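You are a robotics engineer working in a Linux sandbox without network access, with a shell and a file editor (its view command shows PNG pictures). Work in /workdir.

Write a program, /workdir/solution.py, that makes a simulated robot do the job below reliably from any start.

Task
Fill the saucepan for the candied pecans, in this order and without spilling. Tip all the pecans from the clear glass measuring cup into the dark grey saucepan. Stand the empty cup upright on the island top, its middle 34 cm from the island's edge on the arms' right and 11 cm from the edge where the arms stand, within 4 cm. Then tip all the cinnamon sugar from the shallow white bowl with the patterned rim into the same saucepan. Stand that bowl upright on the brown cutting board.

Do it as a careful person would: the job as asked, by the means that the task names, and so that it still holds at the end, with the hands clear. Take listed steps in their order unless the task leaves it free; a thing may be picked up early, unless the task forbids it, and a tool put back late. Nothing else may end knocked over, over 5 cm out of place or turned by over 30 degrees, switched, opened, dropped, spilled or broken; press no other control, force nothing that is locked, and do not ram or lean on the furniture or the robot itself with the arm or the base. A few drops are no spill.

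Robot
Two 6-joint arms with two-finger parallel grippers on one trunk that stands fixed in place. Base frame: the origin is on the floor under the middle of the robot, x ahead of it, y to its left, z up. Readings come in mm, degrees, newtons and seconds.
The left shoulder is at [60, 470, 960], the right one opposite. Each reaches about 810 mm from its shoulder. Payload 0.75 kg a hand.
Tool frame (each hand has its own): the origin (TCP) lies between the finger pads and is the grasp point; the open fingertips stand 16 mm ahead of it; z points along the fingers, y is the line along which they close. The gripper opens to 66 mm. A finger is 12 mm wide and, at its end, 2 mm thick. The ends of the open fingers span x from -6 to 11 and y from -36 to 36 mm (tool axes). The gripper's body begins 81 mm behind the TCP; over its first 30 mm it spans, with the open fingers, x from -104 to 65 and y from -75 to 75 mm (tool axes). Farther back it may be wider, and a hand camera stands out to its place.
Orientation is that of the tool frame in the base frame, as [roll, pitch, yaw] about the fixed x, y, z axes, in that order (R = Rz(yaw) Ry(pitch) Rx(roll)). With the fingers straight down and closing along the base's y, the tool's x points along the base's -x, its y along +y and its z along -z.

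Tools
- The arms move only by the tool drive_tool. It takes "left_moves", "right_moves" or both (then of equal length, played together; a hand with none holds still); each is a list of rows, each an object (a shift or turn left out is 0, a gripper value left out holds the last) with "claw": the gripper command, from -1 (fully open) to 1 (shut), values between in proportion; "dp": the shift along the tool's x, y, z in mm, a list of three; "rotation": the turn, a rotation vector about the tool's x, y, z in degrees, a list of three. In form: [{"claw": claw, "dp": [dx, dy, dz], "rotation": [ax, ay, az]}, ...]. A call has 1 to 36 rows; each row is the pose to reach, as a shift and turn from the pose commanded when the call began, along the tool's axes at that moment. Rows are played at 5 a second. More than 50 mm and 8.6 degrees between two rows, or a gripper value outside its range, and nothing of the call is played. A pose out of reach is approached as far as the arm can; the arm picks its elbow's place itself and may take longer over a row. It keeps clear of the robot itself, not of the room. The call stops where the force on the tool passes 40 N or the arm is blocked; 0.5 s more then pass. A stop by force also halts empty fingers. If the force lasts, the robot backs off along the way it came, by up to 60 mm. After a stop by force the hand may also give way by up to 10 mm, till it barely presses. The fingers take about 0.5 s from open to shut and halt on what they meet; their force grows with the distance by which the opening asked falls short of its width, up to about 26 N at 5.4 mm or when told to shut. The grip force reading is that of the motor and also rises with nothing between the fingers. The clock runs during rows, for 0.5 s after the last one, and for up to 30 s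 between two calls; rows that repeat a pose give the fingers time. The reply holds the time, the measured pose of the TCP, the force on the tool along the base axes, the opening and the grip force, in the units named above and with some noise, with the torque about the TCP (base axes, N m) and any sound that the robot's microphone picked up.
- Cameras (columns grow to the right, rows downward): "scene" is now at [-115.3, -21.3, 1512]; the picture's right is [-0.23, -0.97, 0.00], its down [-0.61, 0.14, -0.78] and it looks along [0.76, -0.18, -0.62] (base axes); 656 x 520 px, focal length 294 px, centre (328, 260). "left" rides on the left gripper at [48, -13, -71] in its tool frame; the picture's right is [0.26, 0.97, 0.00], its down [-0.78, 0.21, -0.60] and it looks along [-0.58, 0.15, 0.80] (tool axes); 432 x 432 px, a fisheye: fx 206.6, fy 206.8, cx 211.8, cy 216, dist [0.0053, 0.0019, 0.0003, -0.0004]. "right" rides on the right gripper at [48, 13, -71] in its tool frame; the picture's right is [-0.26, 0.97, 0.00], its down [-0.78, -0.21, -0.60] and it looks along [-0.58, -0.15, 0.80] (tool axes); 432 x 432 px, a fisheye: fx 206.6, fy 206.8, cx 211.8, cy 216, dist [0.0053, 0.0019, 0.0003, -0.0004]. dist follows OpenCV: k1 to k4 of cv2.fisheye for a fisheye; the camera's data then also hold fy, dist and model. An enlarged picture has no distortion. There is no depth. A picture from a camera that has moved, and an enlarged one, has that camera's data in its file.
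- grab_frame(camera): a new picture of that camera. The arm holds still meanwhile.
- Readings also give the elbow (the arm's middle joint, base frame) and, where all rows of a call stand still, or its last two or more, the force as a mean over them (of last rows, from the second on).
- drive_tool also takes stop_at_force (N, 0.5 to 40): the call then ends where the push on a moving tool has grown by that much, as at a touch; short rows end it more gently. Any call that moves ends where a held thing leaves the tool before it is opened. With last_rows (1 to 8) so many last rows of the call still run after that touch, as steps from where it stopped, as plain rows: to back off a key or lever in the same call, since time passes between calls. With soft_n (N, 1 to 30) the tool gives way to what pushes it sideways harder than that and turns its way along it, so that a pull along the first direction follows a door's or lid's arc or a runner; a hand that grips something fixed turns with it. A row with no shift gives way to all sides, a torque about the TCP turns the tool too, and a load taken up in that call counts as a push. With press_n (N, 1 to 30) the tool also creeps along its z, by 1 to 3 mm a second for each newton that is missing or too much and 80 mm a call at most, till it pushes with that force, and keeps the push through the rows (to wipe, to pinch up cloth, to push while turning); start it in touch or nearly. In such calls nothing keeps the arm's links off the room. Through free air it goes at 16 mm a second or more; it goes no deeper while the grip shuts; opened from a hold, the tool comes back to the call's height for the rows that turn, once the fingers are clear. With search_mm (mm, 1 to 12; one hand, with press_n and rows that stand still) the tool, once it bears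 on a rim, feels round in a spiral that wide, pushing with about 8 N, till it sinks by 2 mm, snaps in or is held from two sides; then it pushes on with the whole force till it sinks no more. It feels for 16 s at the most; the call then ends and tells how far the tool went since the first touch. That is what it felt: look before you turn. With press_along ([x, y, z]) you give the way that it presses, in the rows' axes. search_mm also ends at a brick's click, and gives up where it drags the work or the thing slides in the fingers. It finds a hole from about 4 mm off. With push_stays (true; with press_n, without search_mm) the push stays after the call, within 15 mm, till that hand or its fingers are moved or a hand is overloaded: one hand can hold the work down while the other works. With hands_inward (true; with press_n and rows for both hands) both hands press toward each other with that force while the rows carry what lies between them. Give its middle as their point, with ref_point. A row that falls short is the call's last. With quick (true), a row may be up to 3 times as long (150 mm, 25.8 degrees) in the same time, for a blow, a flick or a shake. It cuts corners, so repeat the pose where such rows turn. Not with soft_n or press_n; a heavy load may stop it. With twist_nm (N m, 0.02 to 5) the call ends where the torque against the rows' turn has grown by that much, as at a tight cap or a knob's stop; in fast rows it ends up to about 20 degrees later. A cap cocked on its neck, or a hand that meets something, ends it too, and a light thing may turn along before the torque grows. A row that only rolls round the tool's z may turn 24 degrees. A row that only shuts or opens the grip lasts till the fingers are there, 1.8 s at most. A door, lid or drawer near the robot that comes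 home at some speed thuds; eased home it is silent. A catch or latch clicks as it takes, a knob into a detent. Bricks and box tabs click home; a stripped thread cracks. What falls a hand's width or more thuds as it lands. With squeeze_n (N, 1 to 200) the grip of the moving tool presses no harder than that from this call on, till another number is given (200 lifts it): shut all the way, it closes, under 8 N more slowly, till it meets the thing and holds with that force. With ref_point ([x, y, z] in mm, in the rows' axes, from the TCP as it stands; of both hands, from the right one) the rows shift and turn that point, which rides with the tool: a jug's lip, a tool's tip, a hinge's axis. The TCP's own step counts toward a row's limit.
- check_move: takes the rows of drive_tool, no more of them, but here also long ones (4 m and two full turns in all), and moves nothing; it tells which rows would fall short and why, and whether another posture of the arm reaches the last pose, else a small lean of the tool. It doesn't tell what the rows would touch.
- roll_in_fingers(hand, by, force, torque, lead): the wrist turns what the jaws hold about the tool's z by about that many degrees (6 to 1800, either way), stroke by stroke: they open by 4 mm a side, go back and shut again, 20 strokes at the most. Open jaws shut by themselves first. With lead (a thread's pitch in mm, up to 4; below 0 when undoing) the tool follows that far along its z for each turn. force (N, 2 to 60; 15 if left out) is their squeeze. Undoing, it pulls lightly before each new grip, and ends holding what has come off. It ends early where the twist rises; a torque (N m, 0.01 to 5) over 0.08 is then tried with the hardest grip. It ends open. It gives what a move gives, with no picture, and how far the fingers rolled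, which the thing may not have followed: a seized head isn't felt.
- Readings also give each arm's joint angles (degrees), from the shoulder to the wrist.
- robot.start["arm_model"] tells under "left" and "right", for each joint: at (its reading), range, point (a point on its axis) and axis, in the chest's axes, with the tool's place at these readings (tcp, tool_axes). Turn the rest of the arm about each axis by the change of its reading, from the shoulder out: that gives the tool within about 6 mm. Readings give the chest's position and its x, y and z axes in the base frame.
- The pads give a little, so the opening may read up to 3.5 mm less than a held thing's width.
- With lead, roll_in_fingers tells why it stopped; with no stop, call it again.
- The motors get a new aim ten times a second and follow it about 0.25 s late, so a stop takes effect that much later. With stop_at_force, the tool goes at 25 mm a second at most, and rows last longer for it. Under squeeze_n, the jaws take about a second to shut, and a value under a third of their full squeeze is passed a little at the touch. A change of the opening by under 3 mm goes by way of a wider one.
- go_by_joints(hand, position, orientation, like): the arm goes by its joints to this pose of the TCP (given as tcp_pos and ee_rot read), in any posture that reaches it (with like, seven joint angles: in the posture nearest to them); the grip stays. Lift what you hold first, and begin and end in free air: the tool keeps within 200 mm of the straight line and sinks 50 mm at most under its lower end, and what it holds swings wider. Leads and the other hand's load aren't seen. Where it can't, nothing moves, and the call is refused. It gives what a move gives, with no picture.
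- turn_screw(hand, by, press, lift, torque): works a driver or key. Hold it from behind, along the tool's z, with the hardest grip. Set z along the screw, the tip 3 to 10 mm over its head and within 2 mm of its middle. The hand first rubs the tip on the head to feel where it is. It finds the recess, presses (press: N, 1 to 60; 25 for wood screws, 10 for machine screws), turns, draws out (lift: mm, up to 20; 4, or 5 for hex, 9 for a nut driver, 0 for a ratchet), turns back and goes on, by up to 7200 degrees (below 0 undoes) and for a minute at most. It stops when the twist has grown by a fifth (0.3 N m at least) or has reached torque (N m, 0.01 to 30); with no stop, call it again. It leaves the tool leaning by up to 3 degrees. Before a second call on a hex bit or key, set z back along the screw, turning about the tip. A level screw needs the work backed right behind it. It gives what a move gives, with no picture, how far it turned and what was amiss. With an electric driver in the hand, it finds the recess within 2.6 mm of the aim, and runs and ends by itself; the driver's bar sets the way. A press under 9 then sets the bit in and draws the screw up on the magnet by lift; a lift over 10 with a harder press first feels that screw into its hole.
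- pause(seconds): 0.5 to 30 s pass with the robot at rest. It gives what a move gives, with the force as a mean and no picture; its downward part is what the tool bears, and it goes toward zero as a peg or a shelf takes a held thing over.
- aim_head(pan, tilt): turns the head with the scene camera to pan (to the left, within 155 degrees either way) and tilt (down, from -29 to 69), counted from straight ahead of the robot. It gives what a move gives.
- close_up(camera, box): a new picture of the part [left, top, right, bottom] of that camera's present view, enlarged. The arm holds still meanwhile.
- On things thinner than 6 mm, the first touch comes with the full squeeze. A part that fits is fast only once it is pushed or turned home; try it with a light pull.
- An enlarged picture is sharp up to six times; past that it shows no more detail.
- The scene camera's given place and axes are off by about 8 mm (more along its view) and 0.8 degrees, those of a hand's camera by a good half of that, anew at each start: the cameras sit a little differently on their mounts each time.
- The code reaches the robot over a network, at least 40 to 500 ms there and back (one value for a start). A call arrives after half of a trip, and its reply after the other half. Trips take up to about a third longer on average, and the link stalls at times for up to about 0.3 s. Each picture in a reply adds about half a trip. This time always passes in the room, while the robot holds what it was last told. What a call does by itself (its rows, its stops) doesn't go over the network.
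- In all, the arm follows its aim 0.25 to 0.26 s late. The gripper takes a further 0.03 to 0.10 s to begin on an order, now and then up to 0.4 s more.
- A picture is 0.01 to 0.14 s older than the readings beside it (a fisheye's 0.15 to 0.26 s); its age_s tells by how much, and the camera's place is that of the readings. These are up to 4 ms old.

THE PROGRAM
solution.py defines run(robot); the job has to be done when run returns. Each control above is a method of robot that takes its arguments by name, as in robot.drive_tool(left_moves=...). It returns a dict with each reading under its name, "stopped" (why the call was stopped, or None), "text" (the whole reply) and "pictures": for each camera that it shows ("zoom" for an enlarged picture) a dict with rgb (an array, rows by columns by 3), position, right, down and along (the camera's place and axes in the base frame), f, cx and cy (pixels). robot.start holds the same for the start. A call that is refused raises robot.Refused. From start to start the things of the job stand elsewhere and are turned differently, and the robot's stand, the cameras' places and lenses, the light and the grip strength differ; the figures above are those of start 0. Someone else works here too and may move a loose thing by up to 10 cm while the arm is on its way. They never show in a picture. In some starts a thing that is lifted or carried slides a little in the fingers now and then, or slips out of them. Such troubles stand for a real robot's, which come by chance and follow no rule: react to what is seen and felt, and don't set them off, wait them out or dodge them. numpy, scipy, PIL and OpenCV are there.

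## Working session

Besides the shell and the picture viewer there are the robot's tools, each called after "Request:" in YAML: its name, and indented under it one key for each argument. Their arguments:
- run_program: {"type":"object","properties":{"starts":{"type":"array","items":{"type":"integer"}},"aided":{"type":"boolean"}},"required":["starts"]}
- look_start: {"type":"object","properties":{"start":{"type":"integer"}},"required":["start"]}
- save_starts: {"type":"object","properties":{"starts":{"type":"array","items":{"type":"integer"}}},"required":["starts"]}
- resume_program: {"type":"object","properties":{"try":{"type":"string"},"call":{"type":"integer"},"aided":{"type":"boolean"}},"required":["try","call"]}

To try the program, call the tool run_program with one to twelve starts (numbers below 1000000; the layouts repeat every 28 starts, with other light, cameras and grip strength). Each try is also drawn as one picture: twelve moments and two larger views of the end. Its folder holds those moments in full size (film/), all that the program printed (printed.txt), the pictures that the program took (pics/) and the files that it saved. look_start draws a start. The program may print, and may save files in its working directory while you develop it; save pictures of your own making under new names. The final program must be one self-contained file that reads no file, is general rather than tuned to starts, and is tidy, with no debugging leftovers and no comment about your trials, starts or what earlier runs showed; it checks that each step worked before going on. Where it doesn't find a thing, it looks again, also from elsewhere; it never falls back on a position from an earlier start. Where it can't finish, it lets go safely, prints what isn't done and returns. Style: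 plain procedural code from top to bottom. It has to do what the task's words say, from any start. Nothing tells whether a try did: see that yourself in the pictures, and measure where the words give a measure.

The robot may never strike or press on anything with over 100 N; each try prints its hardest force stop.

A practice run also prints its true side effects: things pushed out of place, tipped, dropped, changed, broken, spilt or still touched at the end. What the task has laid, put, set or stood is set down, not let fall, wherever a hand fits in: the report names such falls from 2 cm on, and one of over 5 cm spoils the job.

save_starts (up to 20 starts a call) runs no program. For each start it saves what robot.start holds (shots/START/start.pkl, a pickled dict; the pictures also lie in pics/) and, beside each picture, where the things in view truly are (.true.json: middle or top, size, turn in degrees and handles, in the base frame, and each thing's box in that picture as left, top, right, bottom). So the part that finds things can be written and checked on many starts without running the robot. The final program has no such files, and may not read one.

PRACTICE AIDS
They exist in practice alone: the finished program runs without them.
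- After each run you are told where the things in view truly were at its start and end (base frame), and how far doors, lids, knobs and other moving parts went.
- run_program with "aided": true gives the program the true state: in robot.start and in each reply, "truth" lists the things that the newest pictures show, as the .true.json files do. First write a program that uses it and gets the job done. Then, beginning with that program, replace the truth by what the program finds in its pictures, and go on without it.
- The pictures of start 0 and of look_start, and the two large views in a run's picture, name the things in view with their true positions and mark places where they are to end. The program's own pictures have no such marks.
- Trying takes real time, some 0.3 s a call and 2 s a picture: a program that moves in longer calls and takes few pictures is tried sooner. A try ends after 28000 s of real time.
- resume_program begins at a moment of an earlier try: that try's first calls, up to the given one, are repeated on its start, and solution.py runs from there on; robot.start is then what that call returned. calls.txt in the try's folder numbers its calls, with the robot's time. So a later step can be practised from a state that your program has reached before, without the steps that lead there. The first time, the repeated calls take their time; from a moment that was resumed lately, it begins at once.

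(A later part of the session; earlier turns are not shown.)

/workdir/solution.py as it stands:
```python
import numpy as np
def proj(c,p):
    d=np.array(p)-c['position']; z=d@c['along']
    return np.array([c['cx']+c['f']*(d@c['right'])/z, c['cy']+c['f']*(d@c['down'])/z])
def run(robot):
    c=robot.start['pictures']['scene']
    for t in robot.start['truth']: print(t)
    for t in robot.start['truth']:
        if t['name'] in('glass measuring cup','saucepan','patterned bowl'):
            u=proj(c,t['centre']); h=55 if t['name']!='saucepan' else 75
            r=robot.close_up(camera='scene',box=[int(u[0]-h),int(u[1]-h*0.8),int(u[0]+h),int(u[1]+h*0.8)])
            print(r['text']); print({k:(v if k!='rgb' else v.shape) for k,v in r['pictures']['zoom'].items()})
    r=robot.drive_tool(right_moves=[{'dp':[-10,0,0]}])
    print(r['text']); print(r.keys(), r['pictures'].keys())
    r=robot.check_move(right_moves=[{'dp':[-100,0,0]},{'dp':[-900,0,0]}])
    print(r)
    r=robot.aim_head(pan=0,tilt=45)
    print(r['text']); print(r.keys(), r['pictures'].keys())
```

Request:
run_program:
  starts: [0]
  aided: true

```text
start 0: the program ran to its end; ended at 3 s after 6 calls; force stops 0; side effects: none; picture: runs/003_start0/film.png
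truly, at the start (base frame, mm): glass measuring cup middle [484.0, -179.0, 961.0], turned -75.0 degrees; saucepan middle [548.0, 47.0, 988.0], turned 0.0 degrees; island top middle [940.0, 427.0, 898.0], turned 90.0 degrees; patterned bowl middle [494.0, 235.0, 946.0], turned 91.0 degrees
truly, at the end (base frame, mm): glass measuring cup middle [484.0, -179.0, 961.0], turned -75.0 degrees; saucepan middle [548.0, 47.0, 988.0], turned 0.0 degrees; island top middle [940.0, 427.0, 898.0], turned 90.0 degrees; patterned bowl middle [494.0, 235.0, 946.0], turned 91.0 degrees
t angles', 'left_elbow', 'right_tcp_pos', 'right_ee_rot', 'right_ft_force', 'right_ft_torque', 'right_gripper_width', 'right_grip_force', 'right_joint angles', 'right_elbow', "right joints allow a turn about the tool's z of", 'chest position', 'chest axes', 'head pan, tilt', 'truth', 'pictures']) dict_keys([])
{'stopped': None, 'text': 'right hand would fall short: row 2 (row 2: joint 5 at its end (1 is at the shoulder); short by 699.0 mm and 0.0 degrees; no clear posture reaches the last pose from here)', 'right hand would fall short': 'row 2 (row 2: joint 5 at its end (1 is at the shoulder); short by 699.0 mm and 0.0 degrees; no clear posture reaches the last pose from here)', 'truth': [{'name': 'glass measuring cup', 'centre': [484.0, -179.0, 961.0], 'size': [157.0, 110.0, 93.0], 'yaw': -75.0, 'tilt': 0, 'foot_top_z': [915.0, 1008.0], 'handles': [[466.0, -110.0, 973.0]]}, {'name': 'saucepan', 'centre': [548.0, 47.0, 988.0], 'size': [359.0, 182.0, 133.0], 'yaw': 0.0, 'tilt': 0, 'foot_top_z': [921.0, 1054.0], 'handles': [[665.0, 47.0, 1045.0]]}, {'name': 'island top', 'centre': [940.0, 427.0, 898.0], 'size': [1887.0, 1280.0, 34.0], 'yaw': 90.0, 'tilt': 0, 'foot_top_z': [881.0, 915.0]}, {'name':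 'patterned bowl', 'centre': [494.0, 235.0, 946.0], 'size': [156.0, 152.0, 49.0], 'yaw': 91.0, 'tilt': 0, 'foot_top_z': [921.0, 970.0]}], 'pictures': {}}
time_s: 2.5
left_tcp_pos: [300.1, 469.9, 1157.6]
left_ee_rot: [-179.9, -0.5, -179.8]
left_ft_force: [-0.5, -1.6, -1.7]
left_ft_torque: [0.1, -0.31, 0.06]
left_gripper_width: 65.9
left_grip_force: 0.0
left_joint angles: [-0.1, -19.3, 0.0, 90.9, 0.1, 109.0, 0.1]
left_elbow: [17.0, 470.0, 1263.0]
right_tcp_pos: [307.4, -469.6, 1158.5]
right_ee_rot: [-180.0, -0.5, -179.8]
right_ft_force: [-8.8, -0.8, -7.3]
right_ft_torque: [0.11, 0.33, 0.0]
right_gripper_width: 65.9
right_grip_force: 0.0
right_joint angles: [0.0, -17.9, 0.0, 89.6, 0.0, 108.9, -0.2]
right_elbow: [23.8, -470.0, 1264.1]
chest position: [0.0, -0.1, 960.0]
chest axes: [[1.0, 0.0, 0.0], [0.0, 1.0, 0.0], [0.0, 0.0, 1.0]]
head pan, tilt: [0.0, 45.1]
dict_keys(['stopped', 'text', 'time_s', 'left_tcp_pos', 'left_ee_rot', 'left_ft_force', 'left_ft_torque', 'left_gripper_width', 'left_grip_force', 'left_joint angles', 'left_elbow', 'right_tcp_pos', 'right_ee_rot', 'right_ft_force', 'right_ft_torque', 'right_gripper_width', 'right_grip_force', 'right_joint angles', 'right_elbow', 'chest position', 'chest axes', 'head pan, tilt', 'truth', 'pictures']) dict_keys([])
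```

```bash
cd /workdir; ls -R runs/003_start0; cat runs/003_start0/calls.txt; head -c 5000 runs/003_start0/printed.txt
```

```text
runs/003_start0:
calls.txt
film
film.png
pics
printed.txt
solution.py

runs/003_start0/film:
00_0s.png
01_0s.png
02_0s.png
03_0s.png
04_0s.png
05_0s.png
06_3s.png
07_3s.png
08_3s.png
09_3s.png
10_3s.png
11_3s.png

runs/003_start0/pics:
000_left.json
000_left.png
000_right.json
000_right.png
000_scene.json
000_scene.png
001_zoom.json
001_zoom.png
002_zoom.json
002_zoom.png
003_zoom.json
003_zoom.png
1 0.1 s close_up
2 0.2 s close_up
3 0.4 s close_up
4 1.2 s drive_tool
5 1.3 s check_move
6 2.5 s aim_head
{'name': 'glass measuring cup', 'centre': [484.0, -179.0, 961.0], 'size': [157.0, 110.0, 93.0], 'yaw': -75.0, 'tilt': 0, 'foot_top_z': [915.0, 1008.0], 'handles': [[466.0, -110.0, 973.0]]}
{'name': 'saucepan', 'centre': [548.0, 47.0, 988.0], 'size': [359.0, 182.0, 133.0], 'yaw': 0.0, 'tilt': 0, 'foot_top_z': [921.0, 1054.0], 'handles': [[665.0, 47.0, 1045.0]]}
{'name': 'island top', 'centre': [940.0, 427.0, 898.0], 'size': [1887.0, 1280.0, 34.0], 'yaw': 90.0, 'tilt': 0, 'foot_top_z': [881.0, 915.0]}
{'name': 'patterned bowl', 'centre': [494.0, 235.0, 946.0], 'size': [156.0, 152.0, 49.0], 'yaw': 91.0, 'tilt': 0, 'foot_top_z': [921.0, 970.0]}
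5.91 times; it has an f, cx and cy of its own
{'position': array([-115.3,  -21.3, 1512. ]), 'right': array([-0.2262, -0.9741,  0.    ]), 'down': array([-0.6064,  0.1408, -0.7826]), 'along': array([ 0.7623, -0.177 , -0.6226]), 'f': 1738.9, 'cx': 292.5, 'cy': 165.5, 'age_s': 0.031, 'rgb': (520, 656, 3)}
4.33 times; it has an f, cx and cy of its own
{'position': array([-115.3,  -21.3, 1512. ]), 'right': array([-0.2262, -0.9741,  0.    ]), 'down': array([-0.6064,  0.1408, -0.7826]), 'along': array([ 0.7623, -0.177 , -0.6226]), 'f': 1275.2, 'cx': 666.0, 'cy': 234.0, 'age_s': 0.028, 'rgb': (520, 656, 3)}
5.91 times; it has an f, cx and cy of its own
{'position': array([-115.3,  -21.3, 1512. ]), 'right': array([-0.2262, -0.9741,  0.    ]), 'down': array([-0.6064,  0.1408, -0.7826]), 'along': array([ 0.7623, -0.177 , -0.6226]), 'f': 1738.9, 'cx': 1202.5, 'cy': 17.7, 'age_s': 0.035, 'rgb': (520, 656, 3)}
time_s: 1.2
left_tcp_pos: [300.1, 469.9, 1157.6]
left_ee_rot: [-179.9, -0.5, -179.8]
left_ft_force: [-1.0, -1.2, -1.3]
left_ft_torque: [0.11, -0.32, 0.07]
left_gripper_width: 65.9
left_grip_force: 0.0
left_joint angles: [-0.1, -19.3, 0.0, 90.9, 0.1, 109.0, 0.1]
left_elbow: [17.0, 470.0, 1263.0]
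right_tcp_pos: [307.0, -469.6, 1158.3]
right_ee_rot: [-180.0, -0.6, -179.8]
right_ft_force: [-10.5, -1.1, -10.3]
right_ft_torque: [0.12, 0.19, 0.01]
right_gripper_width: 65.9
right_grip_force: 0.0
right_joint angles: [0.0, -18.0, 0.0, 89.6, 0.0, 108.9, -0.2]
right_elbow: [23.8, -470.0, 1264.1]
right joints allow a turn about the tool's z of: [170.0, -170.0]
chest position: [0.0, -0.1, 960.0]
chest axes: [[1.0, 0.0, 0.0], [0.0, 1.0, 0.0], [0.0, 0.0, 1.0]]
head pan, tilt: [-13.1, 38.5]
dict_keys(['stopped', 'text', 'time_s', 'left_tcp_pos', 'left_ee_rot', 'left_ft_force', 'left_ft_torque', 'left_gripper_width', 'left_grip_force', 'left_joint angles', 'left_elbow', 'right_tcp_pos', 'right_ee_rot', 'right_ft_force', 'right_ft_torque', 'right_gripper_width', 'right_grip_force', 'right_joint angles', 'right_elbow', "right joints allow a turn about the tool's z of", 'chest position', 'chest axes', 'head pan, tilt', 'truth', 'pictures']) dict_keys([])
{'stopped': None, 'text': 'right hand would fall short: row 2 (row 2: joint 5 at its end (1 is at the shoulder); short by 699.0 mm and 0.0 degrees; no clear posture reaches the last pose from here)', 'right hand would fall short': 'row 2 (row 2: joint 5 at its end (1 is at the shoulder); short by 699.0 mm and 0.0 degrees; no clear posture reaches the last pose from here)', 'truth': [{'name': 'glass measuring cup', 'centre': [484.0, -179.0, 961.0], 'size': [157.0, 110.0, 93.0], 'yaw': -75.0, 'tilt': 0, 'foot_top_z': [915.0, 1008.0], 'handles': [[466.0, -110.0, 973.0]]}, {'name': 'saucepan', 'centre': [548.0, 47.0, 988.0], 'size': [359.0, 182.0, 133.0], 'yaw': 0.0, 'tilt': 0, 'foot_top_z': [921.0, 1054.0], 'handles': [[665.0, 47.0, 1045.0]]}, {'name': 'island top', 'centre': [940.0, 427.0, 898.0], 'size': [1887.0, 1280.0, 34.0], 'yaw':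 90.0, 'tilt': 0, 'foot_top_z': [881.0, 915.0]}, {'name': 'patterned bowl', 'centre': [494.0, 235.0, 946.0], 'size': [156.0, 152.0, 49.0], 'yaw': 91.0, 'tilt': 0, 'foot_top_z': [921.0, 970.0]}], 'pictures': {}}
time_s: 2.5
left_tcp_pos: [300.1, 469.9, 1157.6]
left_ee_rot: [-179.9, -0.5, -179.8]
left_ft_force: [-0.5, -1.6, -1.7]
left_ft_torque: [0.1, -0.31, 0.06]
left_gripper_width: 65.9
left_grip_force: 0.0
left_joint angles: [-0.1, -19.3, 0.0, 90.9, 0.1, 109.0, 0.1]
left_elbow: [17.0, 470.0, 1263.0]
right_tcp_pos: [307.4, -469.6, 1158.5]
right_ee_rot: [-180.0, -0.5, -179.8]
right_ft_force: [-8.8, -0.8, -7.3]
right_ft_torque: [0.11, 0.33, 0.0]
right_gripper_width: 65.9
right_grip_force: 0.0
right_joint angles: [0.0, -17.9, 0.0, 89.6, 0.0, 108.9, -0.2]
right_elbow: [23.8, -470.0, 1264.1]
chest position: [0.0, -0.1, 960.0]
chest axes: [[1.0, 0.0, 0.0], [0.0, 1.0, 0.0], [0.0, 0.0, 1.0]]
head pan, tilt: [0.0, 45.1]
dict_keys(['stopped', 'text', 'time_s', 'left_tcp_pos', 'left_ee_rot', 'left_ft_force', 'left_ft_torque', 'left_gripper_width', 'left_grip_force', 'left_joint angles', 'left_elbow', 'right_tcp_pos', 'right_ee_rot', 'right_ft_force', 'right_ft_torque', 'right_gripper_width', 'right_grip_force', 'right_joint angles', 'right_elbow', 'chest position', 'chest axes', 'head pan, tilt', 'truth', 'pictures']) dict_keys([])
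```

View /workdir/runs/003_start0/pics/001_zoom.png

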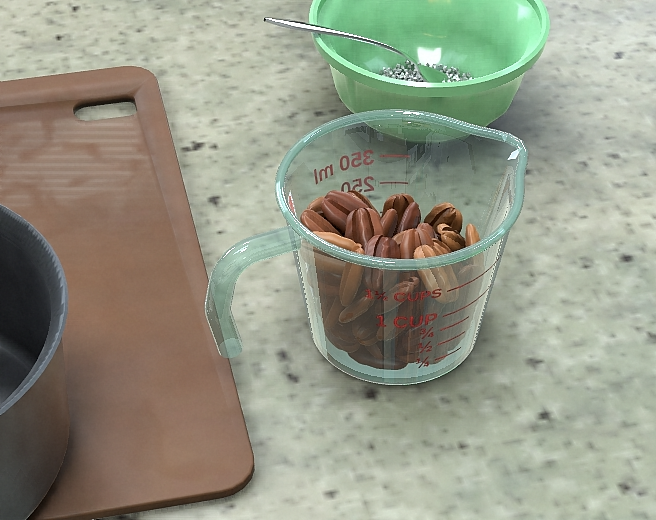

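View /workdir/runs/003_start0/pics/002_zoom.png

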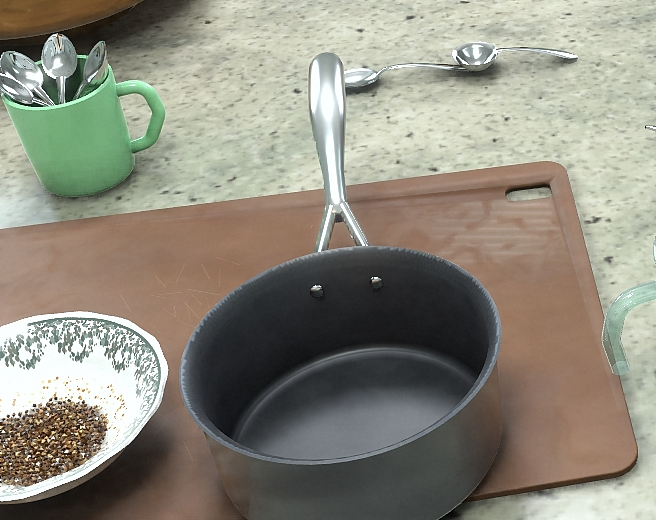

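View /workdir/runs/003_start0/pics/003_zoom.png

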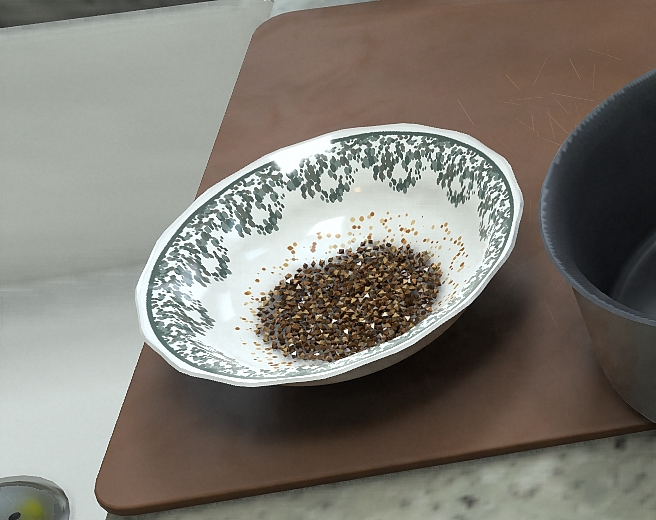

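View /workdir/runs/003_start0/film.png

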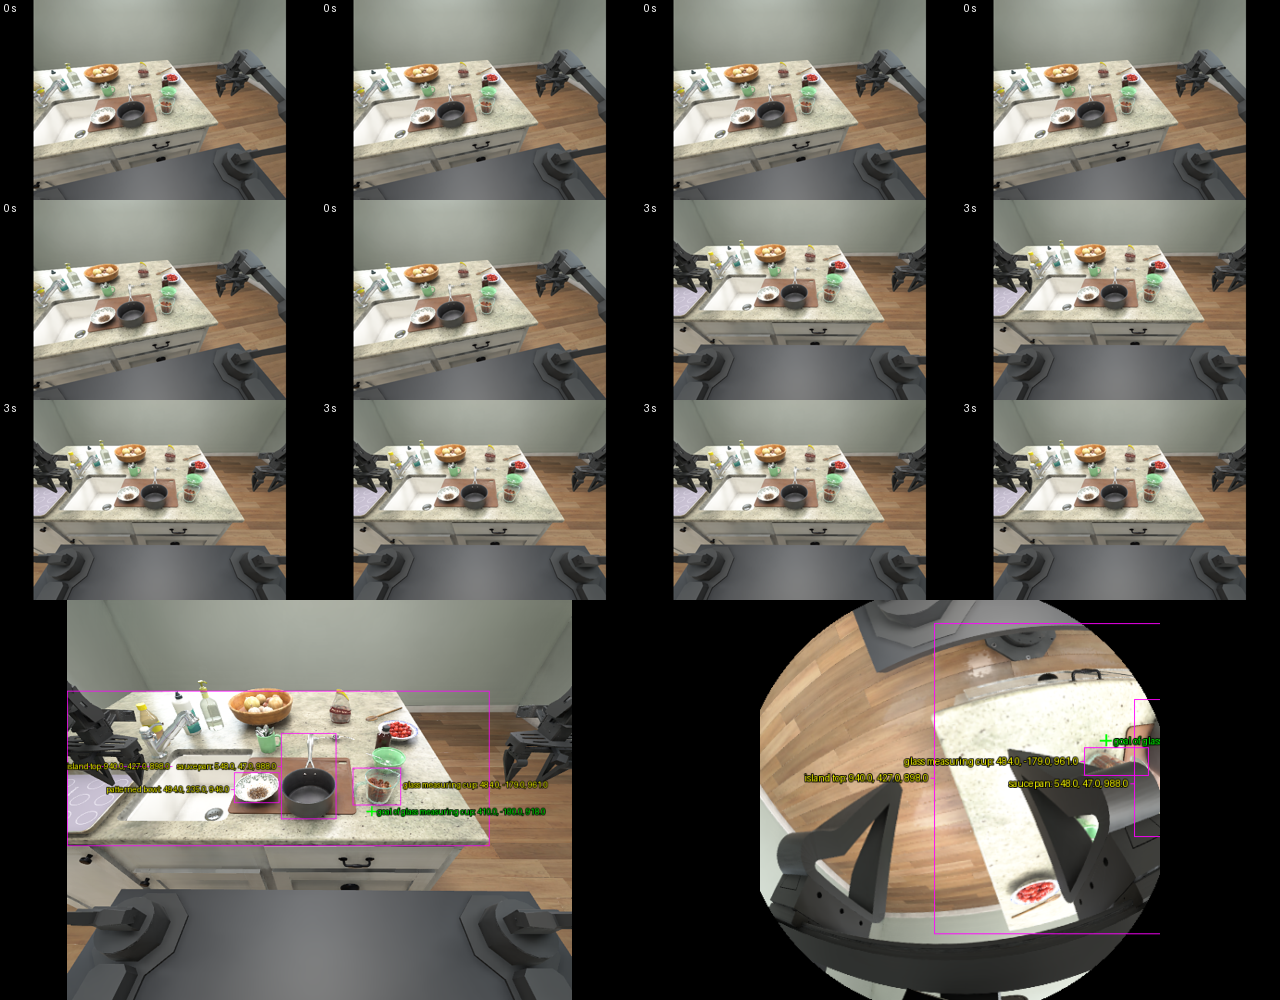

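```bash
cd /workdir; cat > dev/ov.py <<'EOF'
import json,numpy as np,cv2
def load(p):
    c=json.load(open(p.replace('.png','.json')))
    for k in('position','right','down','along'): c[k]=np.array(c[k],float)
    c['rgb']=cv2.imread(p)[:,:,::-1].copy()
    return c
def proj(c,P):
    d=np.asarray(P,float)-c['position']; x=d@c['right'];y=d@c['down'];z=d@c['along']
    if c.get('model')=='fisheye':
        r=np.hypot(x,y)+1e-9; th=np.arctan2(r,z); k=c['dist']
        t=th*(1+k[0]*th**2+k[1]*th**4+k[2]*th**6+k[3]*th**8)
        return np.stack([c['cx']+c['f']*t*x/r,c['cy']+c['fy']*t*y/r],-1)
    return np.stack([c['cx']+c['f']*x/z,c['cy']+c.get('fy',c['f'])*y/z],-1)
def back(c,u,v,z):
    d=c['along']+c['right']*(u-c['cx'])/c['f']+c['down']*(v-c['cy'])/c['f']
    return c['position']+d*(z-c['position'][2])/d[2]
def circ(P):
    P=np.array(P)[:,:2]; A=np.c_[2*P,np.ones(len(P))]; s=np.linalg.lstsq(A,(P**2).sum(1),rcond=None)[0]
    r=np.sqrt(s[2]+s[0]**2+s[1]**2); return s[:2].round(1),r.round(1),(np.linalg.norm(P-s[:2],axis=1)-r).round(1)
EOF
cd dev; python3 -c "
from ov import *
c=load('../runs/003_start0/pics/001_zoom.png')
print('cup rim',circ([back(c,u,v,1006) for u,v in[(276,185),(300,143),(345,117),(400,110),(450,118),(520,205),(490,245),(440,265),(380,268),(320,253),(285,220)]]))
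print('spout',back(c,525,145,1006))
print('cup base',circ([back(c,u,v,917) for u,v in[(315,350),(345,375),(390,385),(440,378),(472,355)]]))
for z in (950,960,970,990,1000): print(z,'handle tip',back(c,232,352,z).round(),'bend',back(c,215,285,z).round(),'top',back(c,255,243,z).round(),'root',back(c,295,238,z).round())
print('board',back(c,252,485,921),back(c,155,68,921))
c=load('../runs/003_start0/pics/002_zoom.png')
for z in(996,1001,1006,1011): print(z,'pan rim',circ([back(c,u,v,z) for u,v in[(180,372),(205,315),(260,272),(320,252),(390,246),(460,266),(501,325),(480,390),(420,437),(330,463),(250,460),(198,425)]]))
print(back(c,327,55,1050))
c=load('../runs/003_start0/pics/003_zoom.png')
print('bowl rim',circ([back(c,u,v,970) for u,v in[(135,290),(160,235),(215,185),(285,145),(345,128),(410,123),(465,133),(508,162),(523,205),(515,245),(470,305),(410,345),(330,375),(250,386),(190,376),(145,342)]]))
print('board',back(c,97,508,921),back(c,262,18,921))
"
```

```text
cup rim (array([ 478.7, -209.3]), np.float64(57.4), array([-1. , -2. ,  0.1,  1. ,  1.2, -1. , -0.7, -0.4,  0.4,  2.1,  0.2]))
spout [ 494.50361973 -276.12742807 1006.        ]
cup base (array([ 481.1, -210.8]), np.float64(43.6), array([-0.2,  0.4, -0.4,  0.1,  0. ]))
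950 handle tip [ 446. -123.  950.] bend [ 492. -124.  950.] top [ 517. -149.  950.] root [ 517. -169.  950.]
960 handle tip [ 436. -121.  960.] bend [ 481. -122.  960.] top [ 506. -147.  960.] root [ 505. -167.  960.]
970 handle tip [ 426. -119.  970.] bend [ 470. -121.  970.] top [ 495. -145.  970.] root [ 494. -164.  970.]
990 handle tip [ 406. -116.  990.] bend [ 449. -117.  990.] top [ 472. -140.  990.] root [ 472. -159.  990.]
1000 handle tip [ 396. -114. 1000.] bend [ 438. -115. 1000.] top [ 461. -138. 1000.] root [ 460. -156. 1000.]
board [ 390.68727754 -120.34783444  921.        ] [ 716.16401559 -131.4586336   921.        ]
996 pan rim (array([457.8,  39.8]), np.float64(92.3), array([-0.6, -0.3,  0.4, -0.9,  0.3,  0.8,  0. , -0.2, -0.8, -0.8,  2. ,
       -0. ]))
1001 pan rim (array([452.2,  39.2]), np.float64(91.4), array([-0.6, -0.3,  0.4, -0.9,  0.2,  0.8,  0. , -0.2, -0.8, -0.8,  2. ,
       -0. ]))
1006 pan rim (array([446.7,  38.6]), np.float64(90.5), array([-0.6, -0.3,  0.4, -0.9,  0.2,  0.8,  0. , -0.2, -0.8, -0.8,  2. ,
       -0. ]))
1011 pan rim (array([441.1,  38. ]), np.float64(89.6), array([-0.6, -0.3,  0.4, -0.9,  0.2,  0.8,  0. , -0.2, -0.8, -0.8,  2. ,
       -0. ]))
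[ 702.43333526   34.73621585 1050.        ]
bowl rim (array([480.7, 223.8]), np.float64(77.7), array([ 0.1,  0. , -1.1,  0.5,  0.1, -0.1,  0.1,  0.1, -0.2,  0.2,  0.5,
       -0.4, -0.9,  0.1,  0.6,  0.4]))
board [399.91265373 316.49626161 921.        ] [724.16105762 310.7453152  921.        ]
```

```bash
cd /workdir; cat > dev/core.py <<'EOF'
import numpy as np
import cv2
from scipy.optimize import least_squares
from scipy.spatial.transform import Rotation

UP = np.array([0.0, 0.0, 1.0])


def unit(v):
    return np.asarray(v, float) / np.linalg.norm(v)


def heading(deg):
    return np.array([np.cos(np.radians(deg)), np.sin(np.radians(deg)), 0.0])


def azimuth(v):
    return float(np.degrees(np.arctan2(v[1], v[0])))


def wrap(deg):
    return (deg + 180.0) % 360.0 - 180.0


def turn(axis, deg):
    return Rotation.from_rotvec(unit(axis) * np.radians(deg)).as_matrix()


def rotvec(R):
    return np.degrees(Rotation.from_matrix(R).as_rotvec())


def pose(R, p):
    T = np.eye(4)
    T[:3, :3], T[:3, 3] = R, p
    return T


def shifted(T, d):
    return pose(T[:3, :3], T[:3, 3] + d)


def apply(T, P):
    return np.asarray(P, float) @ T[:3, :3].T + T[:3, 3]


def between(A, B, s):
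    R = Rotation.from_rotvec(np.radians(rotvec(B[:3, :3] @ A[:3, :3].T)) * s).as_matrix() @ A[:3, :3]
    return pose(R, A[:3, 3] + s * (B[:3, 3] - A[:3, 3]))


def gap(A, B):
    return np.linalg.norm(A[:3, 3] - B[:3, 3]), np.linalg.norm(rotvec(A[:3, :3] @ B[:3, :3].T))


def tool_pose(reply, hand):
    R = Rotation.from_euler('xyz', reply[hand + '_ee_rot'], degrees=True).as_matrix()
    return pose(R, reply[hand + '_tcp_pos'])


def project(cam, P):
    d = np.asarray(P, float) - cam['position']
    x, y, z = d @ cam['right'], d @ cam['down'], d @ cam['along']
    if cam.get('model') == 'fisheye':
        r = np.hypot(x, y) + 1e-9
        a, k = np.arctan2(r, z), cam['dist']
        s = a * (1 + k[0] * a ** 2 + k[1] * a ** 4 + k[2] * a ** 6 + k[3] * a ** 8) / r
    else:
        s = 1 / np.maximum(z, 1e-6)
    return np.stack([cam['cx'] + cam['f'] * s * x, cam['cy'] + cam.get('fy', cam['f']) * s * y], -1)


def steps(T0, path, mm, deg):
    out = []
    for T in path:
        d, a = gap(T0, T)
        n = max(1, int(np.ceil(max(d / mm, a / deg))))
        out += [between(T0, T, (i + 1) / n) for i in range(n)]
        T0 = T
    return out


def begin(robot):
    s = robot.start
    return {'robot': robot, 'now': s, 'aim': {h: tool_pose(s, h) for h in ('left', 'right')}}


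def play(bot, hand, poses, claw=None, **options):
    for i in range(0, len(poses), 36):
        back = np.linalg.inv(bot['aim'][hand])
        rows = []
        for T in poses[i:i + 36]:
            D = back @ T
            rows.append({'dp': D[:3, 3].tolist(), 'rotation': rotvec(D[:3, :3]).tolist()})
            if claw is not None:
                rows[-1]['claw'] = claw
        bot['now'] = bot['robot'].drive_tool(**{hand + '_moves': rows}, **options)
        if bot['now']['stopped']:
            bot['aim'][hand] = tool_pose(bot['now'], hand)
            return bot['now']['stopped']
        bot['aim'][hand] = poses[i:i + 36][-1]
    return None


def move(bot, hand, path, mm=30, deg=7, claw=None, **options):
    return play(bot, hand, steps(bot['aim'][hand], path, mm, deg), claw, **options)
EOF
cat > dev/kin.py <<'EOF'
from core import *
import pickle
S=pickle.load(open('/workdir/shots/0/start.pkl','rb'))
IDX=[0,1,3,4,5,6]
def fk(hand,q,all=False):
    m=S['arm_model'][hand]; T=np.eye(4); pts=[]
    for j,i in enumerate(IDX):
        R=turn(m['axis'][i],q[j]-m['at'][i]); p=np.array(m['point'][i])
        pts.append(apply(T,p)+[0,0,960])
        T=T@pose(R,p-R@p)
    T=pose(np.eye(3),[0,0,960])@T@pose(np.array(m['tool_axes']).T,m['tcp'])
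    return (T,pts) if all else T
def ik(hand,T,q0):
    def f(q):
        A=fk(hand,q); return np.r_[A[:3,3]-T[:3,3],3*rotvec(A[:3,:3]@T[:3,:3].T),0.001*(q-q0)]
    r=least_squares(f,q0); return r.x,np.linalg.norm(r.fun[:6])
def home(hand): return np.array(S['arm_model'][hand]['at'])[IDX]
EOF
cd dev; python3 -c "
from kin import *
print(fk('right',home('right')).round(3)); print(tool_pose(S,'right').round(3))
def grasp(C,r,g,s,a,depth):
    e=heading(g); t=heading(g+90)
    wd=-(np.cos(np.radians(s))*UP+np.sin(np.radians(s))*e); n=np.cos(np.radians(s))*e-np.sin(np.radians(s))*UP
    z=np.cos(np.radians(a))*wd+np.sin(np.radians(a))*t; y=-n; x=np.cross(y,z)
    return pose(np.c_[x,y,z],C+r*e+depth*wd)
for sh in ([0,0,0],[50,50,0],[0,-100,0]):
 for a in (45,60):
  C=np.array([490,-196,1008.])+sh; P=np.array([460,47,1006.])+sh
  g=-40
  G=grasp(C,53,g,8,a,12); q,e=ik('right',G,np.array([30,20,60,0,50,0.])); print(sh,a,'grasp',q.round(),round(e))
  lip=C-55*heading(g)
  al=azimuth(P-[60,-470,960])
  for dy in (0,20):
   q1=q
   for th in (0,30,50,70,90,115):
    gg=al-90+dy
    R=turn(heading(gg+90),-th)@turn(UP,gg-g)
    L=P+30*heading(gg)+[0,0,max(30,110-th*1.3)]
    T=pose(R,L-R@lip)@G
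    q1,e=ik('right',T,q1); print('   ',dy,th,q1.round(),round(e),(T[:3,3]-200*T[:3,2]).round())
"
```

```text
[[-1.0000e+00 -3.0000e-03 -5.0000e-03  3.0030e+02]
 [-3.0000e-03  1.0000e+00  1.0000e-03 -4.7000e+02]
 [ 5.0000e-03  1.0000e-03 -1.0000e+00  1.1586e+03]
 [ 0.0000e+00  0.0000e+00  0.0000e+00  1.0000e+00]]
[[-1.0000e+00 -3.0000e-03 -5.0000e-03  3.0010e+02]
 [-3.0000e-03  1.0000e+00  2.0000e-03 -4.7020e+02]
 [ 5.0000e-03  2.0000e-03 -1.0000e+00  1.1586e+03]
 [ 0.0000e+00  0.0000e+00  0.0000e+00  1.0000e+00]]
[0, 0, 0] 45 grasp [ 17.  14.  96.  44.  42. -56.] 0
    0 0 [ 35.  51.  11.  18.  76. -11.] 0 [ 497. -160. 1244.]
    0 30 [ 44.  61. -11.  -9.  83. -20.] 0 [ 433. -111. 1251.]
    0 50 [ 51.  68. -23. -27.  82. -29.] 0 [ 384.  -73. 1230.]
    0 70 [ 58.  74. -30. -45.  78. -38.] 0 [ 336.  -36. 1198.]
    0 90 [ 63.  80. -34. -61.  70. -45.] 0 [ 296.   -5. 1162.]
    0 115 [ 67.  89. -39. -79.  59. -52.] 0 [ 263.   20. 1096.]
    20 0 [ 34.  54.  11.  31.  70. -31.] 42 [ 566. -135. 1244.]
    20 30 [ 40.  52.  11.   9.  65. -41.] 17 [ 488. -111. 1251.]
    20 50 [ 46.  40.  34.  -8.  48. -42.] 0 [ 429.  -92. 1230.]
    20 70 [ 52.  31.  57. -43.  30. -23.] 0 [ 372.  -73. 1198.]
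    20 90 [ 57.  28.  69. -91.  30.  10.] 0 [ 323.  -58. 1162.]
    20 115 [  62.   29.   80. -130.   45.   30.] 0 [ 284.  -45. 1096.]
[0, 0, 0] 60 grasp [ 15.  12. 107.  79.  34. -90.] 0
    0 0 [ 35.  31.  56.  31.  39. -27.] 0 [ 473. -182. 1203.]
    0 30 [ 42.  27.  61.  -3.  30. -22.] 0 [ 426. -145. 1213.]
    0 50 [ 47.  25.  66. -36.  26.  -6.] 0 [ 386. -115. 1199.]
    0 70 [ 54.  25.  70. -71.  29.  11.] 0 [ 346.  -83. 1179.]
    0 90 [ 59.  27.  72. -95.  37.  16.] 0 [ 309.  -55. 1156.]
    0 115 [  64.   30.   76. -118.   47.   16.] 0 [ 275.  -29. 1108.]
    20 0 [ 32.  56.  11.  41.  64. -35.] 15 [ 550. -164. 1203.]
    20 30 [ 37.  44.  30.  28.  49. -55.] 0 [ 494. -146. 1213.]
    20 50 [ 41.  33.  52.  20.  28. -67.] 0 [ 446. -130. 1199.]
    20 70 [ 47.  27.  67.  -8.  10. -58.] 0 [ 397. -115. 1179.]
    20 90 [  52.   24.   76.   56.  -11. -138.] 0 [ 353. -101. 1156.]
    20 115 [  57.   24.   86.   26.  -31. -130.] 0 [ 312.  -88. 1108.]
[50, 50, 0] 45 grasp [ 21.  26.  78.  38.  44. -46.] 0
    0 0 [ 37.  55.  11.  17.  62. -10.] 42 [ 544. -111. 1244.]
    0 30 [ 44.  54.  11. -11.  59. -17.] 34 [ 481.  -60. 1251.]
    0 50 [ 50.  55.  11. -30.  58. -19.] 25 [ 432.  -22. 1230.]
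    0 70 [ 56.  57.  11. -51.  56. -20.] 18 [ 385.   16. 1198.]
    0 90 [ 61.  60.  11. -71.  55. -20.] 13 [ 345.   47. 1162.]
    0 115 [ 65.  66.  11. -96.  54. -20.] 6 [ 313.   73. 1096.]
    20 0 [ 36.  58.  11.  30.  57. -30.] 85 [ 613.  -87. 1244.]
    20 30 [ 41.  56.  11.   8.  51. -40.] 61 [ 536.  -61. 1251.]
    20 50 [ 46.  56.  11.  -8.  47. -43.] 38 [ 477.  -41. 1230.]
    20 70 [ 51.  57.  11. -28.  43. -42.] 13 [ 420.  -22. 1198.]
    20 90 [ 56.  70. -11. -42.  46. -49.] 0 [ 372.   -6. 1162.]
    20 115 [ 60.  85. -30. -60.  37. -56.] 0 [ 333.    7. 1096.]
[50, 50, 0] 60 grasp [ 20.  22.  91.  71.  32. -78.] 0
    0 0 [ 36.  56.  11.  21.  53. -13.] 11 [ 520. -132. 1203.]
    0 30 [ 42.  55.  11.  -3.  51. -22.] 5 [ 473.  -95. 1213.]
    0 50 [ 47.  62.  -2. -19.  54. -28.] 0 [ 434.  -64. 1199.]
    0 70 [ 53.  69. -13. -34.  54. -36.] 0 [ 394.  -32. 1179.]
    0 90 [ 57.  73. -17. -49.  51. -44.] 0 [ 358.   -3. 1156.]
    0 115 [ 62.  81. -23. -66.  43. -54.] 0 [ 324.   23. 1108.]
    20 0 [ 35.  60.  11.  40.  50. -35.] 59 [ 598. -115. 1203.]
    20 30 [ 39.  58.  11.  23.  44. -50.] 41 [ 541.  -96. 1213.]
    20 50 [ 42.  57.  11.  11.  40. -57.] 19 [ 494.  -80. 1199.]
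    20 70 [ 47.  65.  -3.  -3.  42. -63.] 0 [ 445.  -64. 1179.]
    20 90 [ 51.  77. -25. -14.  43. -72.] 0 [ 401.  -49. 1156.]
    20 115 [ 55.  88. -39. -23.  34. -88.] 0 [ 361.  -36. 1108.]
[0, -100, 0] 45 grasp [  3.  11. 100.  49.  51. -70.] 0
    0 0 [ 27.  21.  64.  24.  55. -23.] 0 [ 475. -263. 1244.]
    0 30 [ 36.  17.  69. -11.  46. -15.] 0 [ 416. -207. 1251.]
    0 50 [ 44.  15.  75. -41.  43.  -1.] 0 [ 371. -164. 1230.]
    0 70 [ 52.  16.  80. -70.  48.  11.] 0 [ 328. -122. 1198.]
    0 90 [ 59.  19.  83. -91.  57.  16.] 0 [ 291.  -87. 1162.]
    0 115 [  64.   25.   87. -113.   69.   17.] 0 [ 261.  -59. 1096.]
    20 0 [ 25.  51.  11.  33.  85. -31.] 0 [ 546. -245. 1244.]
    20 30 [ 32.  27.  53.  13.  52. -47.] 0 [ 472. -213. 1251.]
    20 50 [ 39.  19.  70. -10.  33. -41.] 0 [ 415. -188. 1230.]
    20 70 [ 46.  14.  83. -57.  24.  -7.] 0 [ 360. -163. 1198.]
    20 90 [  52.   13.   92. -104.   32.   25.] 0 [ 313. -143. 1162.]
    20 115 [  58.   16.  101. -134.   52.   37.] 0 [ 275. -126. 1096.]
[0, -100, 0] 60 grasp [ -0.  10. 110.  76.  47. -96.] 0
    0 0 [ 26.  15.  81.  42.  33. -41.] 0 [ 449. -282. 1203.]
    0 30 [ 34.  11.  85.   1.  22. -26.] 0 [ 405. -241. 1213.]
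    0 50 [ 40.  10.  89. -47.  20.   5.] 0 [ 369. -206. 1199.]
    0 70 [ 48.  10.  92. -85.  28.  26.] 0 [ 332. -171. 1179.]
    0 90 [  54.   12.   94. -104.   39.   28.] 0 [ 299. -138. 1156.]
    0 115 [  60.   17.   97. -123.   53.   24.] 0 [ 268. -109. 1108.]
    20 0 [ 23.  32.  55.  50.  57. -53.] 0 [ 528. -272. 1203.]
    20 30 [ 28.  22.  68.  40.  37. -72.] 0 [ 473. -248. 1213.]
    20 50 [ 33.  16.  80.  34.  19. -83.] 0 [ 427. -228. 1199.]
    20 70 [ 39.  12.  90.  -9.   2. -57.] 0 [ 380. -207. 1179.]
    20 90 [  45.   10.   98.   35.  -16. -116.] 0 [ 338. -188. 1156.]
    20 115 [  51.   11.  106.   23.  -38. -126.] 0 [ 299. -171. 1108.]
```

```bash
cd /workdir; cat > dev/exp1.py <<'EOF'


def grasp(C,r,g,s,a,depth):
    e=heading(g); t=heading(g+90)
    wd=-(np.cos(np.radians(s))*UP+np.sin(np.radians(s))*e); n=np.cos(np.radians(s))*e-np.sin(np.radians(s))*UP
    z=np.cos(np.radians(a))*wd+np.sin(np.radians(a))*t; y=-n; x=np.cross(y,z)
    return pose(np.c_[x,y,z],C+r*e+depth*wd)
def rep(bot,hand,tag):
    n=bot['now']; T=tool_pose(n,hand); A=bot['aim'][hand]
    print(tag,n['time_s'],n['stopped'],'off',(T[:3,3]-A[:3,3]).round(1),rotvec(T[:3,:3]@A[:3,:3].T).round(1),'q',n[hand+'_joint angles'],'F',n[hand+'_ft_force'],'w',n[hand+'_gripper_width'],n[hand+'_grip_force'])
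    for t in n.get('truth',[]):
        if 'island' not in t['name']: print('    ',t['name'][:8],t['centre'],t['yaw'],t['tilt'],t['foot_top_z'],t.get('handles'))
def zoom(bot,P,h=55):
    c=bot['scene']; u=project(c,P)
    return bot['robot'].close_up(camera='scene',box=[int(u[0]-h),int(u[1]-h*0.8),int(u[0]+h),int(u[1]+h*0.8)])
def settle(bot,hand,T,n=2):
    for i in range(n):
        M=tool_pose(bot['now'],hand); A=bot['aim'][hand]
        move(bot,hand,[pose(T[:3,:3]@M[:3,:3].T@A[:3,:3],A[:3,3]+T[:3,3]-M[:3,3])])
        print('  settle',np.round(gap(T,tool_pose(bot['now'],hand)),1))
def run(robot):
    bot=begin(robot); bot['scene']=robot.start['pictures']['scene']
    C=np.array([490,-197,1008.]); h='right'
    G=grasp(C,53,-35,8,55,12)
    for d in (150,100,60):
        move(bot,h,[shifted(G,[0,0,d])]); rep(bot,h,'above %d'%d)
        robot.grab_frame(camera=h)
    move(bot,h,[shifted(G,[0,0,10])],mm=10); rep(bot,h,'at')
    settle(bot,h,G)
    robot.grab_frame(camera=h); zoom(bot,C)
    play(bot,h,[bot['aim'][h]]*4,claw=1); rep(bot,h,'shut')
    robot.grab_frame(camera=h); zoom(bot,C)
    move(bot,h,[shifted(bot['aim'][h],[0,0,60])],mm=10); rep(bot,h,'lift')
    robot.grab_frame(camera=h); zoom(bot,C+[0,0,40])
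    bot['now']=robot.pause(seconds=3); rep(bot,h,'wait')
EOF
cat dev/core.py dev/exp1.py > solution.py
```

```text
(no output)
```

Request:
run_program:
  starts: [0]
  aided: true

```text
start 0: the program crashed; ended at 5 s after 3 calls; force stops 0; side effects: none; picture: runs/004_start0/film.png
truly, at the start (base frame, mm): glass measuring cup middle [484.0, -179.0, 961.0], turned -75.0 degrees; saucepan middle [548.0, 47.0, 988.0], turned 0.0 degrees; island top middle [940.0, 427.0, 898.0], turned 90.0 degrees; patterned bowl middle [494.0, 235.0, 946.0], turned 91.0 degrees
truly, at the end (base frame, mm): glass measuring cup middle [484.0, -179.0, 961.0], turned -75.0 degrees; saucepan middle [548.0, 47.0, 988.0], turned 0.0 degrees; island top middle [940.0, 427.0, 898.0], turned 90.0 degrees; patterned bowl middle [494.0, 235.0, 946.0], turned 91.0 degrees; cutting board top [572.0, 106.0, 921.0], turned 90.0 degrees; sugar spoon middle [656.0, -235.0, 962.0], turned -88.0 degrees; small green bowl middle [656.0, -263.0, 949.0], turned 90.0 degrees; bottle cap middle [767.0, -262.0, 1044.0], turned 98.0 degrees; vanilla bottle middle [767.0, -262.0, 982.0], turned 98.0 degrees; island top drawer middle [504.0, -120.0, 752.0], slid to 0.0 (shut 0.0, open 390.0); cutting board middle [572.0, 106.0, 918.0], turned 89.0 degrees; cherry tomato middle [874.0, -343.0, 955.0], turned 14.0 degrees; cherry tomato middle [885.0, -326.0, 951.0], turned 128.0 degrees; cherry tomato middle [875.0, -357.0, 941.0], turned -109.0 degrees; cherry tomato middle [872.0, -378.0, 944.0], turned 163.0 degrees; cherry tomato middle [905.0, -317.0, 943.0], turned 53.0 degrees
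truly, parts that move: island top drawer slides from 0 (shut) to 390 (open) mm: 0 at the start, 0 to 0 on the way, 0 at the end
above 150 3.2 None off [-0.8 -3.  -3.4] [-0.8  0.4 -0.2] q [14.2, 8.5, 0.0, 79.5, 44.3, 57.1, -49.5] F [-15.7, -5.3, -6.1] w 65.9 0.0
     glass me [484.0, -179.0, 961.0] -75.0 0 [915.0, 1008.0] [[466.0, -110.0, 973.0]]
     saucepan [548.0, 47.0, 988.0] 0.0 0 [921.0, 1054.0] [[665.0, 47.0, 1045.0]]
     patterne [494.0, 235.0, 946.0] 91.0 0 [921.0, 970.0] None
     small gr [656.0, -263.0, 949.0] 90.0 0 [915.0, 984.0] None
     sugar sp [656.0, -235.0, 962.0] -88.0 33 [916.0, 1009.0] None
     bottle c [767.0, -262.0, 1044.0] 98.0 0 [1035.0, 1052.0] None
     vanilla  [767.0, -262.0, 982.0] 98.0 0 [915.0, 1049.0] None
     cutting  [572.0, 106.0, 918.0] 89.0 0 [915.0, 921.0] None
     cherry t [874.0, -343.0, 955.0] 14.0 121 [936.0, 974.0] None
     cherry t [905.0, -352.0, 965.0] -125.0 78 [949.0, 980.0] None
     cherry t [888.0, -388.0, 956.0] 126.0 62 [937.0, 974.0] None
     cherry t [888.0, -411.0, 953.0] -6.0 112 [936.0, 971.0] None
above 100 4.6 None off [ 0.9 -1.6  2.8] [-0.6 -0.4 -0. ] q [14.3, 9.0, 0.0, 87.5, 49.4, 50.8, -58.0] F [1.1, -0.3, 5.3] w 65.9 0.1
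     glass me [484.0, -179.0, 961.0] -75.0 0 [915.0, 1008.0] [[466.0, -110.0, 973.0]]
     saucepan [548.0, 47.0, 988.0] 0.0 0 [921.0, 1054.0] [[665.0, 47.0, 1045.0]]
     patterne [494.0, 235.0, 946.0] 91.0 0 [921.0, 970.0] None
Traceback (most recent call last):
  File "solution.py", line 132, in run
    move(bot,h,[shifted(G,[0,0,d])]); rep(bot,h,'above %d'%d)
                                      ~~~^^^^^^^^^^^^^^^^^^^^
  File "solution.py", line 118, in rep
    if 'island' not in t['name']: print('    ',t['name'][:8],t['centre'],t['yaw'],t['tilt'],t['foot_top_z'],t.get('handles'))
                                                             ~^^^^^^^^^^
KeyError: 'centre'
```

```bash
cd /workdir; sed -i "s/if 'island' not in t\['name'\]:/if t['name'] in WATCH:/" dev/exp1.py; sed -i "1i WATCH=['glass measuring cup']" dev/exp1.py; cat dev/core.py dev/exp1.py > solution.py
cat > dev/mont.py <<'EOF'
import sys,glob
from PIL import Image,ImageDraw
out=sys.argv[1]; cols=int(sys.argv[2]); h=int(sys.argv[3]); fs=sys.argv[4:]
ims=[Image.open(f).convert('RGB') for f in fs]; ims=[i.resize((int(i.width*h/i.height),h),Image.LANCZOS) for i in ims]
w=max(i.width for i in ims); W=Image.new('RGB',(w*cols,h*((len(ims)+cols-1)//cols)))
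for k,i in enumerate(ims):
    ImageDraw.Draw(i).text((3,3),'/'.join(fs[k].split('/')[-3::2]),fill=(255,255,0)); W.paste(i,(k%cols*w,k//cols*h))
W.save(out)
EOF
```

```text
(no output)
```

Request:
run_program:
  starts: [0]
  aided: true

```text
start 0: the program ran to its end; ended at 17 s after 18 calls; force stops 0; side effects: measuring cup is still touched; picture: runs/005_start0/film.png
truly, at the start (base frame, mm): glass measuring cup middle [484.0, -179.0, 961.0], turned -75.0 degrees; saucepan middle [548.0, 47.0, 988.0], turned 0.0 degrees; island top middle [940.0, 427.0, 898.0], turned 90.0 degrees; patterned bowl middle [494.0, 235.0, 946.0], turned 91.0 degrees
truly, at the end (base frame, mm): glass measuring cup middle [487.0, -179.0, 981.0], turned -70.0 degrees; saucepan middle [548.0, 47.0, 988.0], turned 0.0 degrees; island top middle [940.0, 427.0, 898.0], turned 90.0 degrees; patterned bowl middle [494.0, 235.0, 946.0], turned 91.0 degrees; sugar spoon middle [656.0, -235.0, 962.0], turned -88.0 degrees; small green bowl middle [656.0, -263.0, 949.0], turned 90.0 degrees; bottle cap middle [767.0, -262.0, 1044.0], turned 98.0 degrees; vanilla bottle middle [767.0, -262.0, 982.0], turned 98.0 degrees; island top drawer middle [504.0, -120.0, 752.0], slid to 0.0 (shut 0.0, open 390.0); cutting board middle [572.0, 106.0, 918.0], turned 89.0 degrees; cherry tomato middle [874.0, -343.0, 955.0], turned 14.0 degrees; cherry tomato middle [885.0, -326.0, 951.0], turned 128.0 degrees; cherry tomato middle [875.0, -357.0, 941.0], turned -109.0 degrees; cherry tomato middle [872.0, -378.0, 944.0], turned 163.0 degrees; cherry tomato middle [895.0, -349.0, 948.0], turned 80.0 degrees; cherry tomato middle [905.0, -317.0, 943.0], turned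 53.0 degrees
truly, parts that move: island top drawer slides from 0 (shut) to 390 (open) mm: 0 at the start, 0 to 0 on the way, 0 at the end
above 150 3.0 None off [-2.  -4.1 -3.6] [-0.8  0.8 -0.2] q [14.1, 8.3, 0.0, 79.6, 44.3, 57.4, -49.1] F [-15.5, -5.3, -6.4] w 65.9 0.0
     glass me [484.0, -179.0, 961.0] -75.0 0 [915.0, 1008.0] [[466.0, -110.0, 973.0]]
above 100 4.1 None off [ 1.5 -1.8  4.5] [-0.5 -0.3 -0.1] q [14.2, 9.0, 0.0, 87.1, 49.3, 51.0, -57.6] F [1.2, -0.8, 5.9] w 65.9 0.1
     glass me [484.0, -179.0, 961.0] -75.0 0 [915.0, 1008.0] [[466.0, -110.0, 973.0]]
above 60 5.2 None off [-0.3 -2.   4. ] [-0.4 -0.4 -0. ] q [14.2, 10.1, 0.0, 93.6, 54.6, 46.4, -65.6] F [1.0, -0.7, 6.4] w 65.9 0.1
     glass me [484.0, -179.0, 961.0] -75.0 0 [915.0, 1008.0] [[466.0, -110.0, 973.0]]
at 7.2 None off [ 0.7 -1.3  4.5] [-0.3 -0.4  0. ] q [14.3, 13.2, 0.0, 99.2, 62.4, 41.8, -76.3] F [1.9, -1.0, 7.0] w 65.9 0.0
     glass me [484.0, -179.0, 961.0] -75.0 0 [915.0, 1008.0] [[466.0, -110.0, 973.0]]
  settle [0.6 0.3]
  settle [2.1 0.5]
shut 10.8 None off [-0.5  0.3  5.2] [ 0.2  0.1 -0.6] q [14.6, 14.3, 0.0, 100.6, 65.2, 40.8, -78.2] F [-8.8, -1.9, 3.9] w 12.9 26.3
     glass me [474.0, -187.0, 966.0] -59.0 5 [912.0, 1019.0] [[438.0, -127.0, 982.0]]
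lift 12.9 None off [  2.   -0.8 -33.1] [-2.2  2.8  0.6] q [14.6, 14.0, 0.0, 94.5, 54.6, 46.0, -66.5] F [2.5, 1.7, -15.7] w 7.8 26.0
     glass me [486.0, -179.0, 979.0] -70.0 7 [924.0, 1033.0] [[461.0, -112.0, 988.0]]
wait 16.8 None off [  2.4  -0.9 -30.6] [-2.3  2.4  0.6] q [14.6, 13.9, 0.0, 94.3, 54.5, 46.0, -66.5] F [4.8, 2.2, -13.5] w 7.8 25.9
     glass me [487.0, -179.0, 981.0] -70.0 7 [926.0, 1036.0] [[461.0, -112.0, 991.0]]
```

```bash
cd /workdir; ls runs/005_start0/pics/*.png; python3 dev/mont.py dev/m.png 3 432 $(ls runs/005_start0/pics/*.png | grep -v /000_)
```

```text
runs/005_start0/pics/000_left.png
runs/005_start0/pics/000_right.png
runs/005_start0/pics/000_scene.png
runs/005_start0/pics/002_right.png
runs/005_start0/pics/004_right.png
runs/005_start0/pics/007_right.png
runs/005_start0/pics/011_right.png
runs/005_start0/pics/012_zoom.png
runs/005_start0/pics/015_right.png
runs/005_start0/pics/016_zoom.png
runs/005_start0/pics/018_right.png
runs/005_start0/pics/019_zoom.png
```

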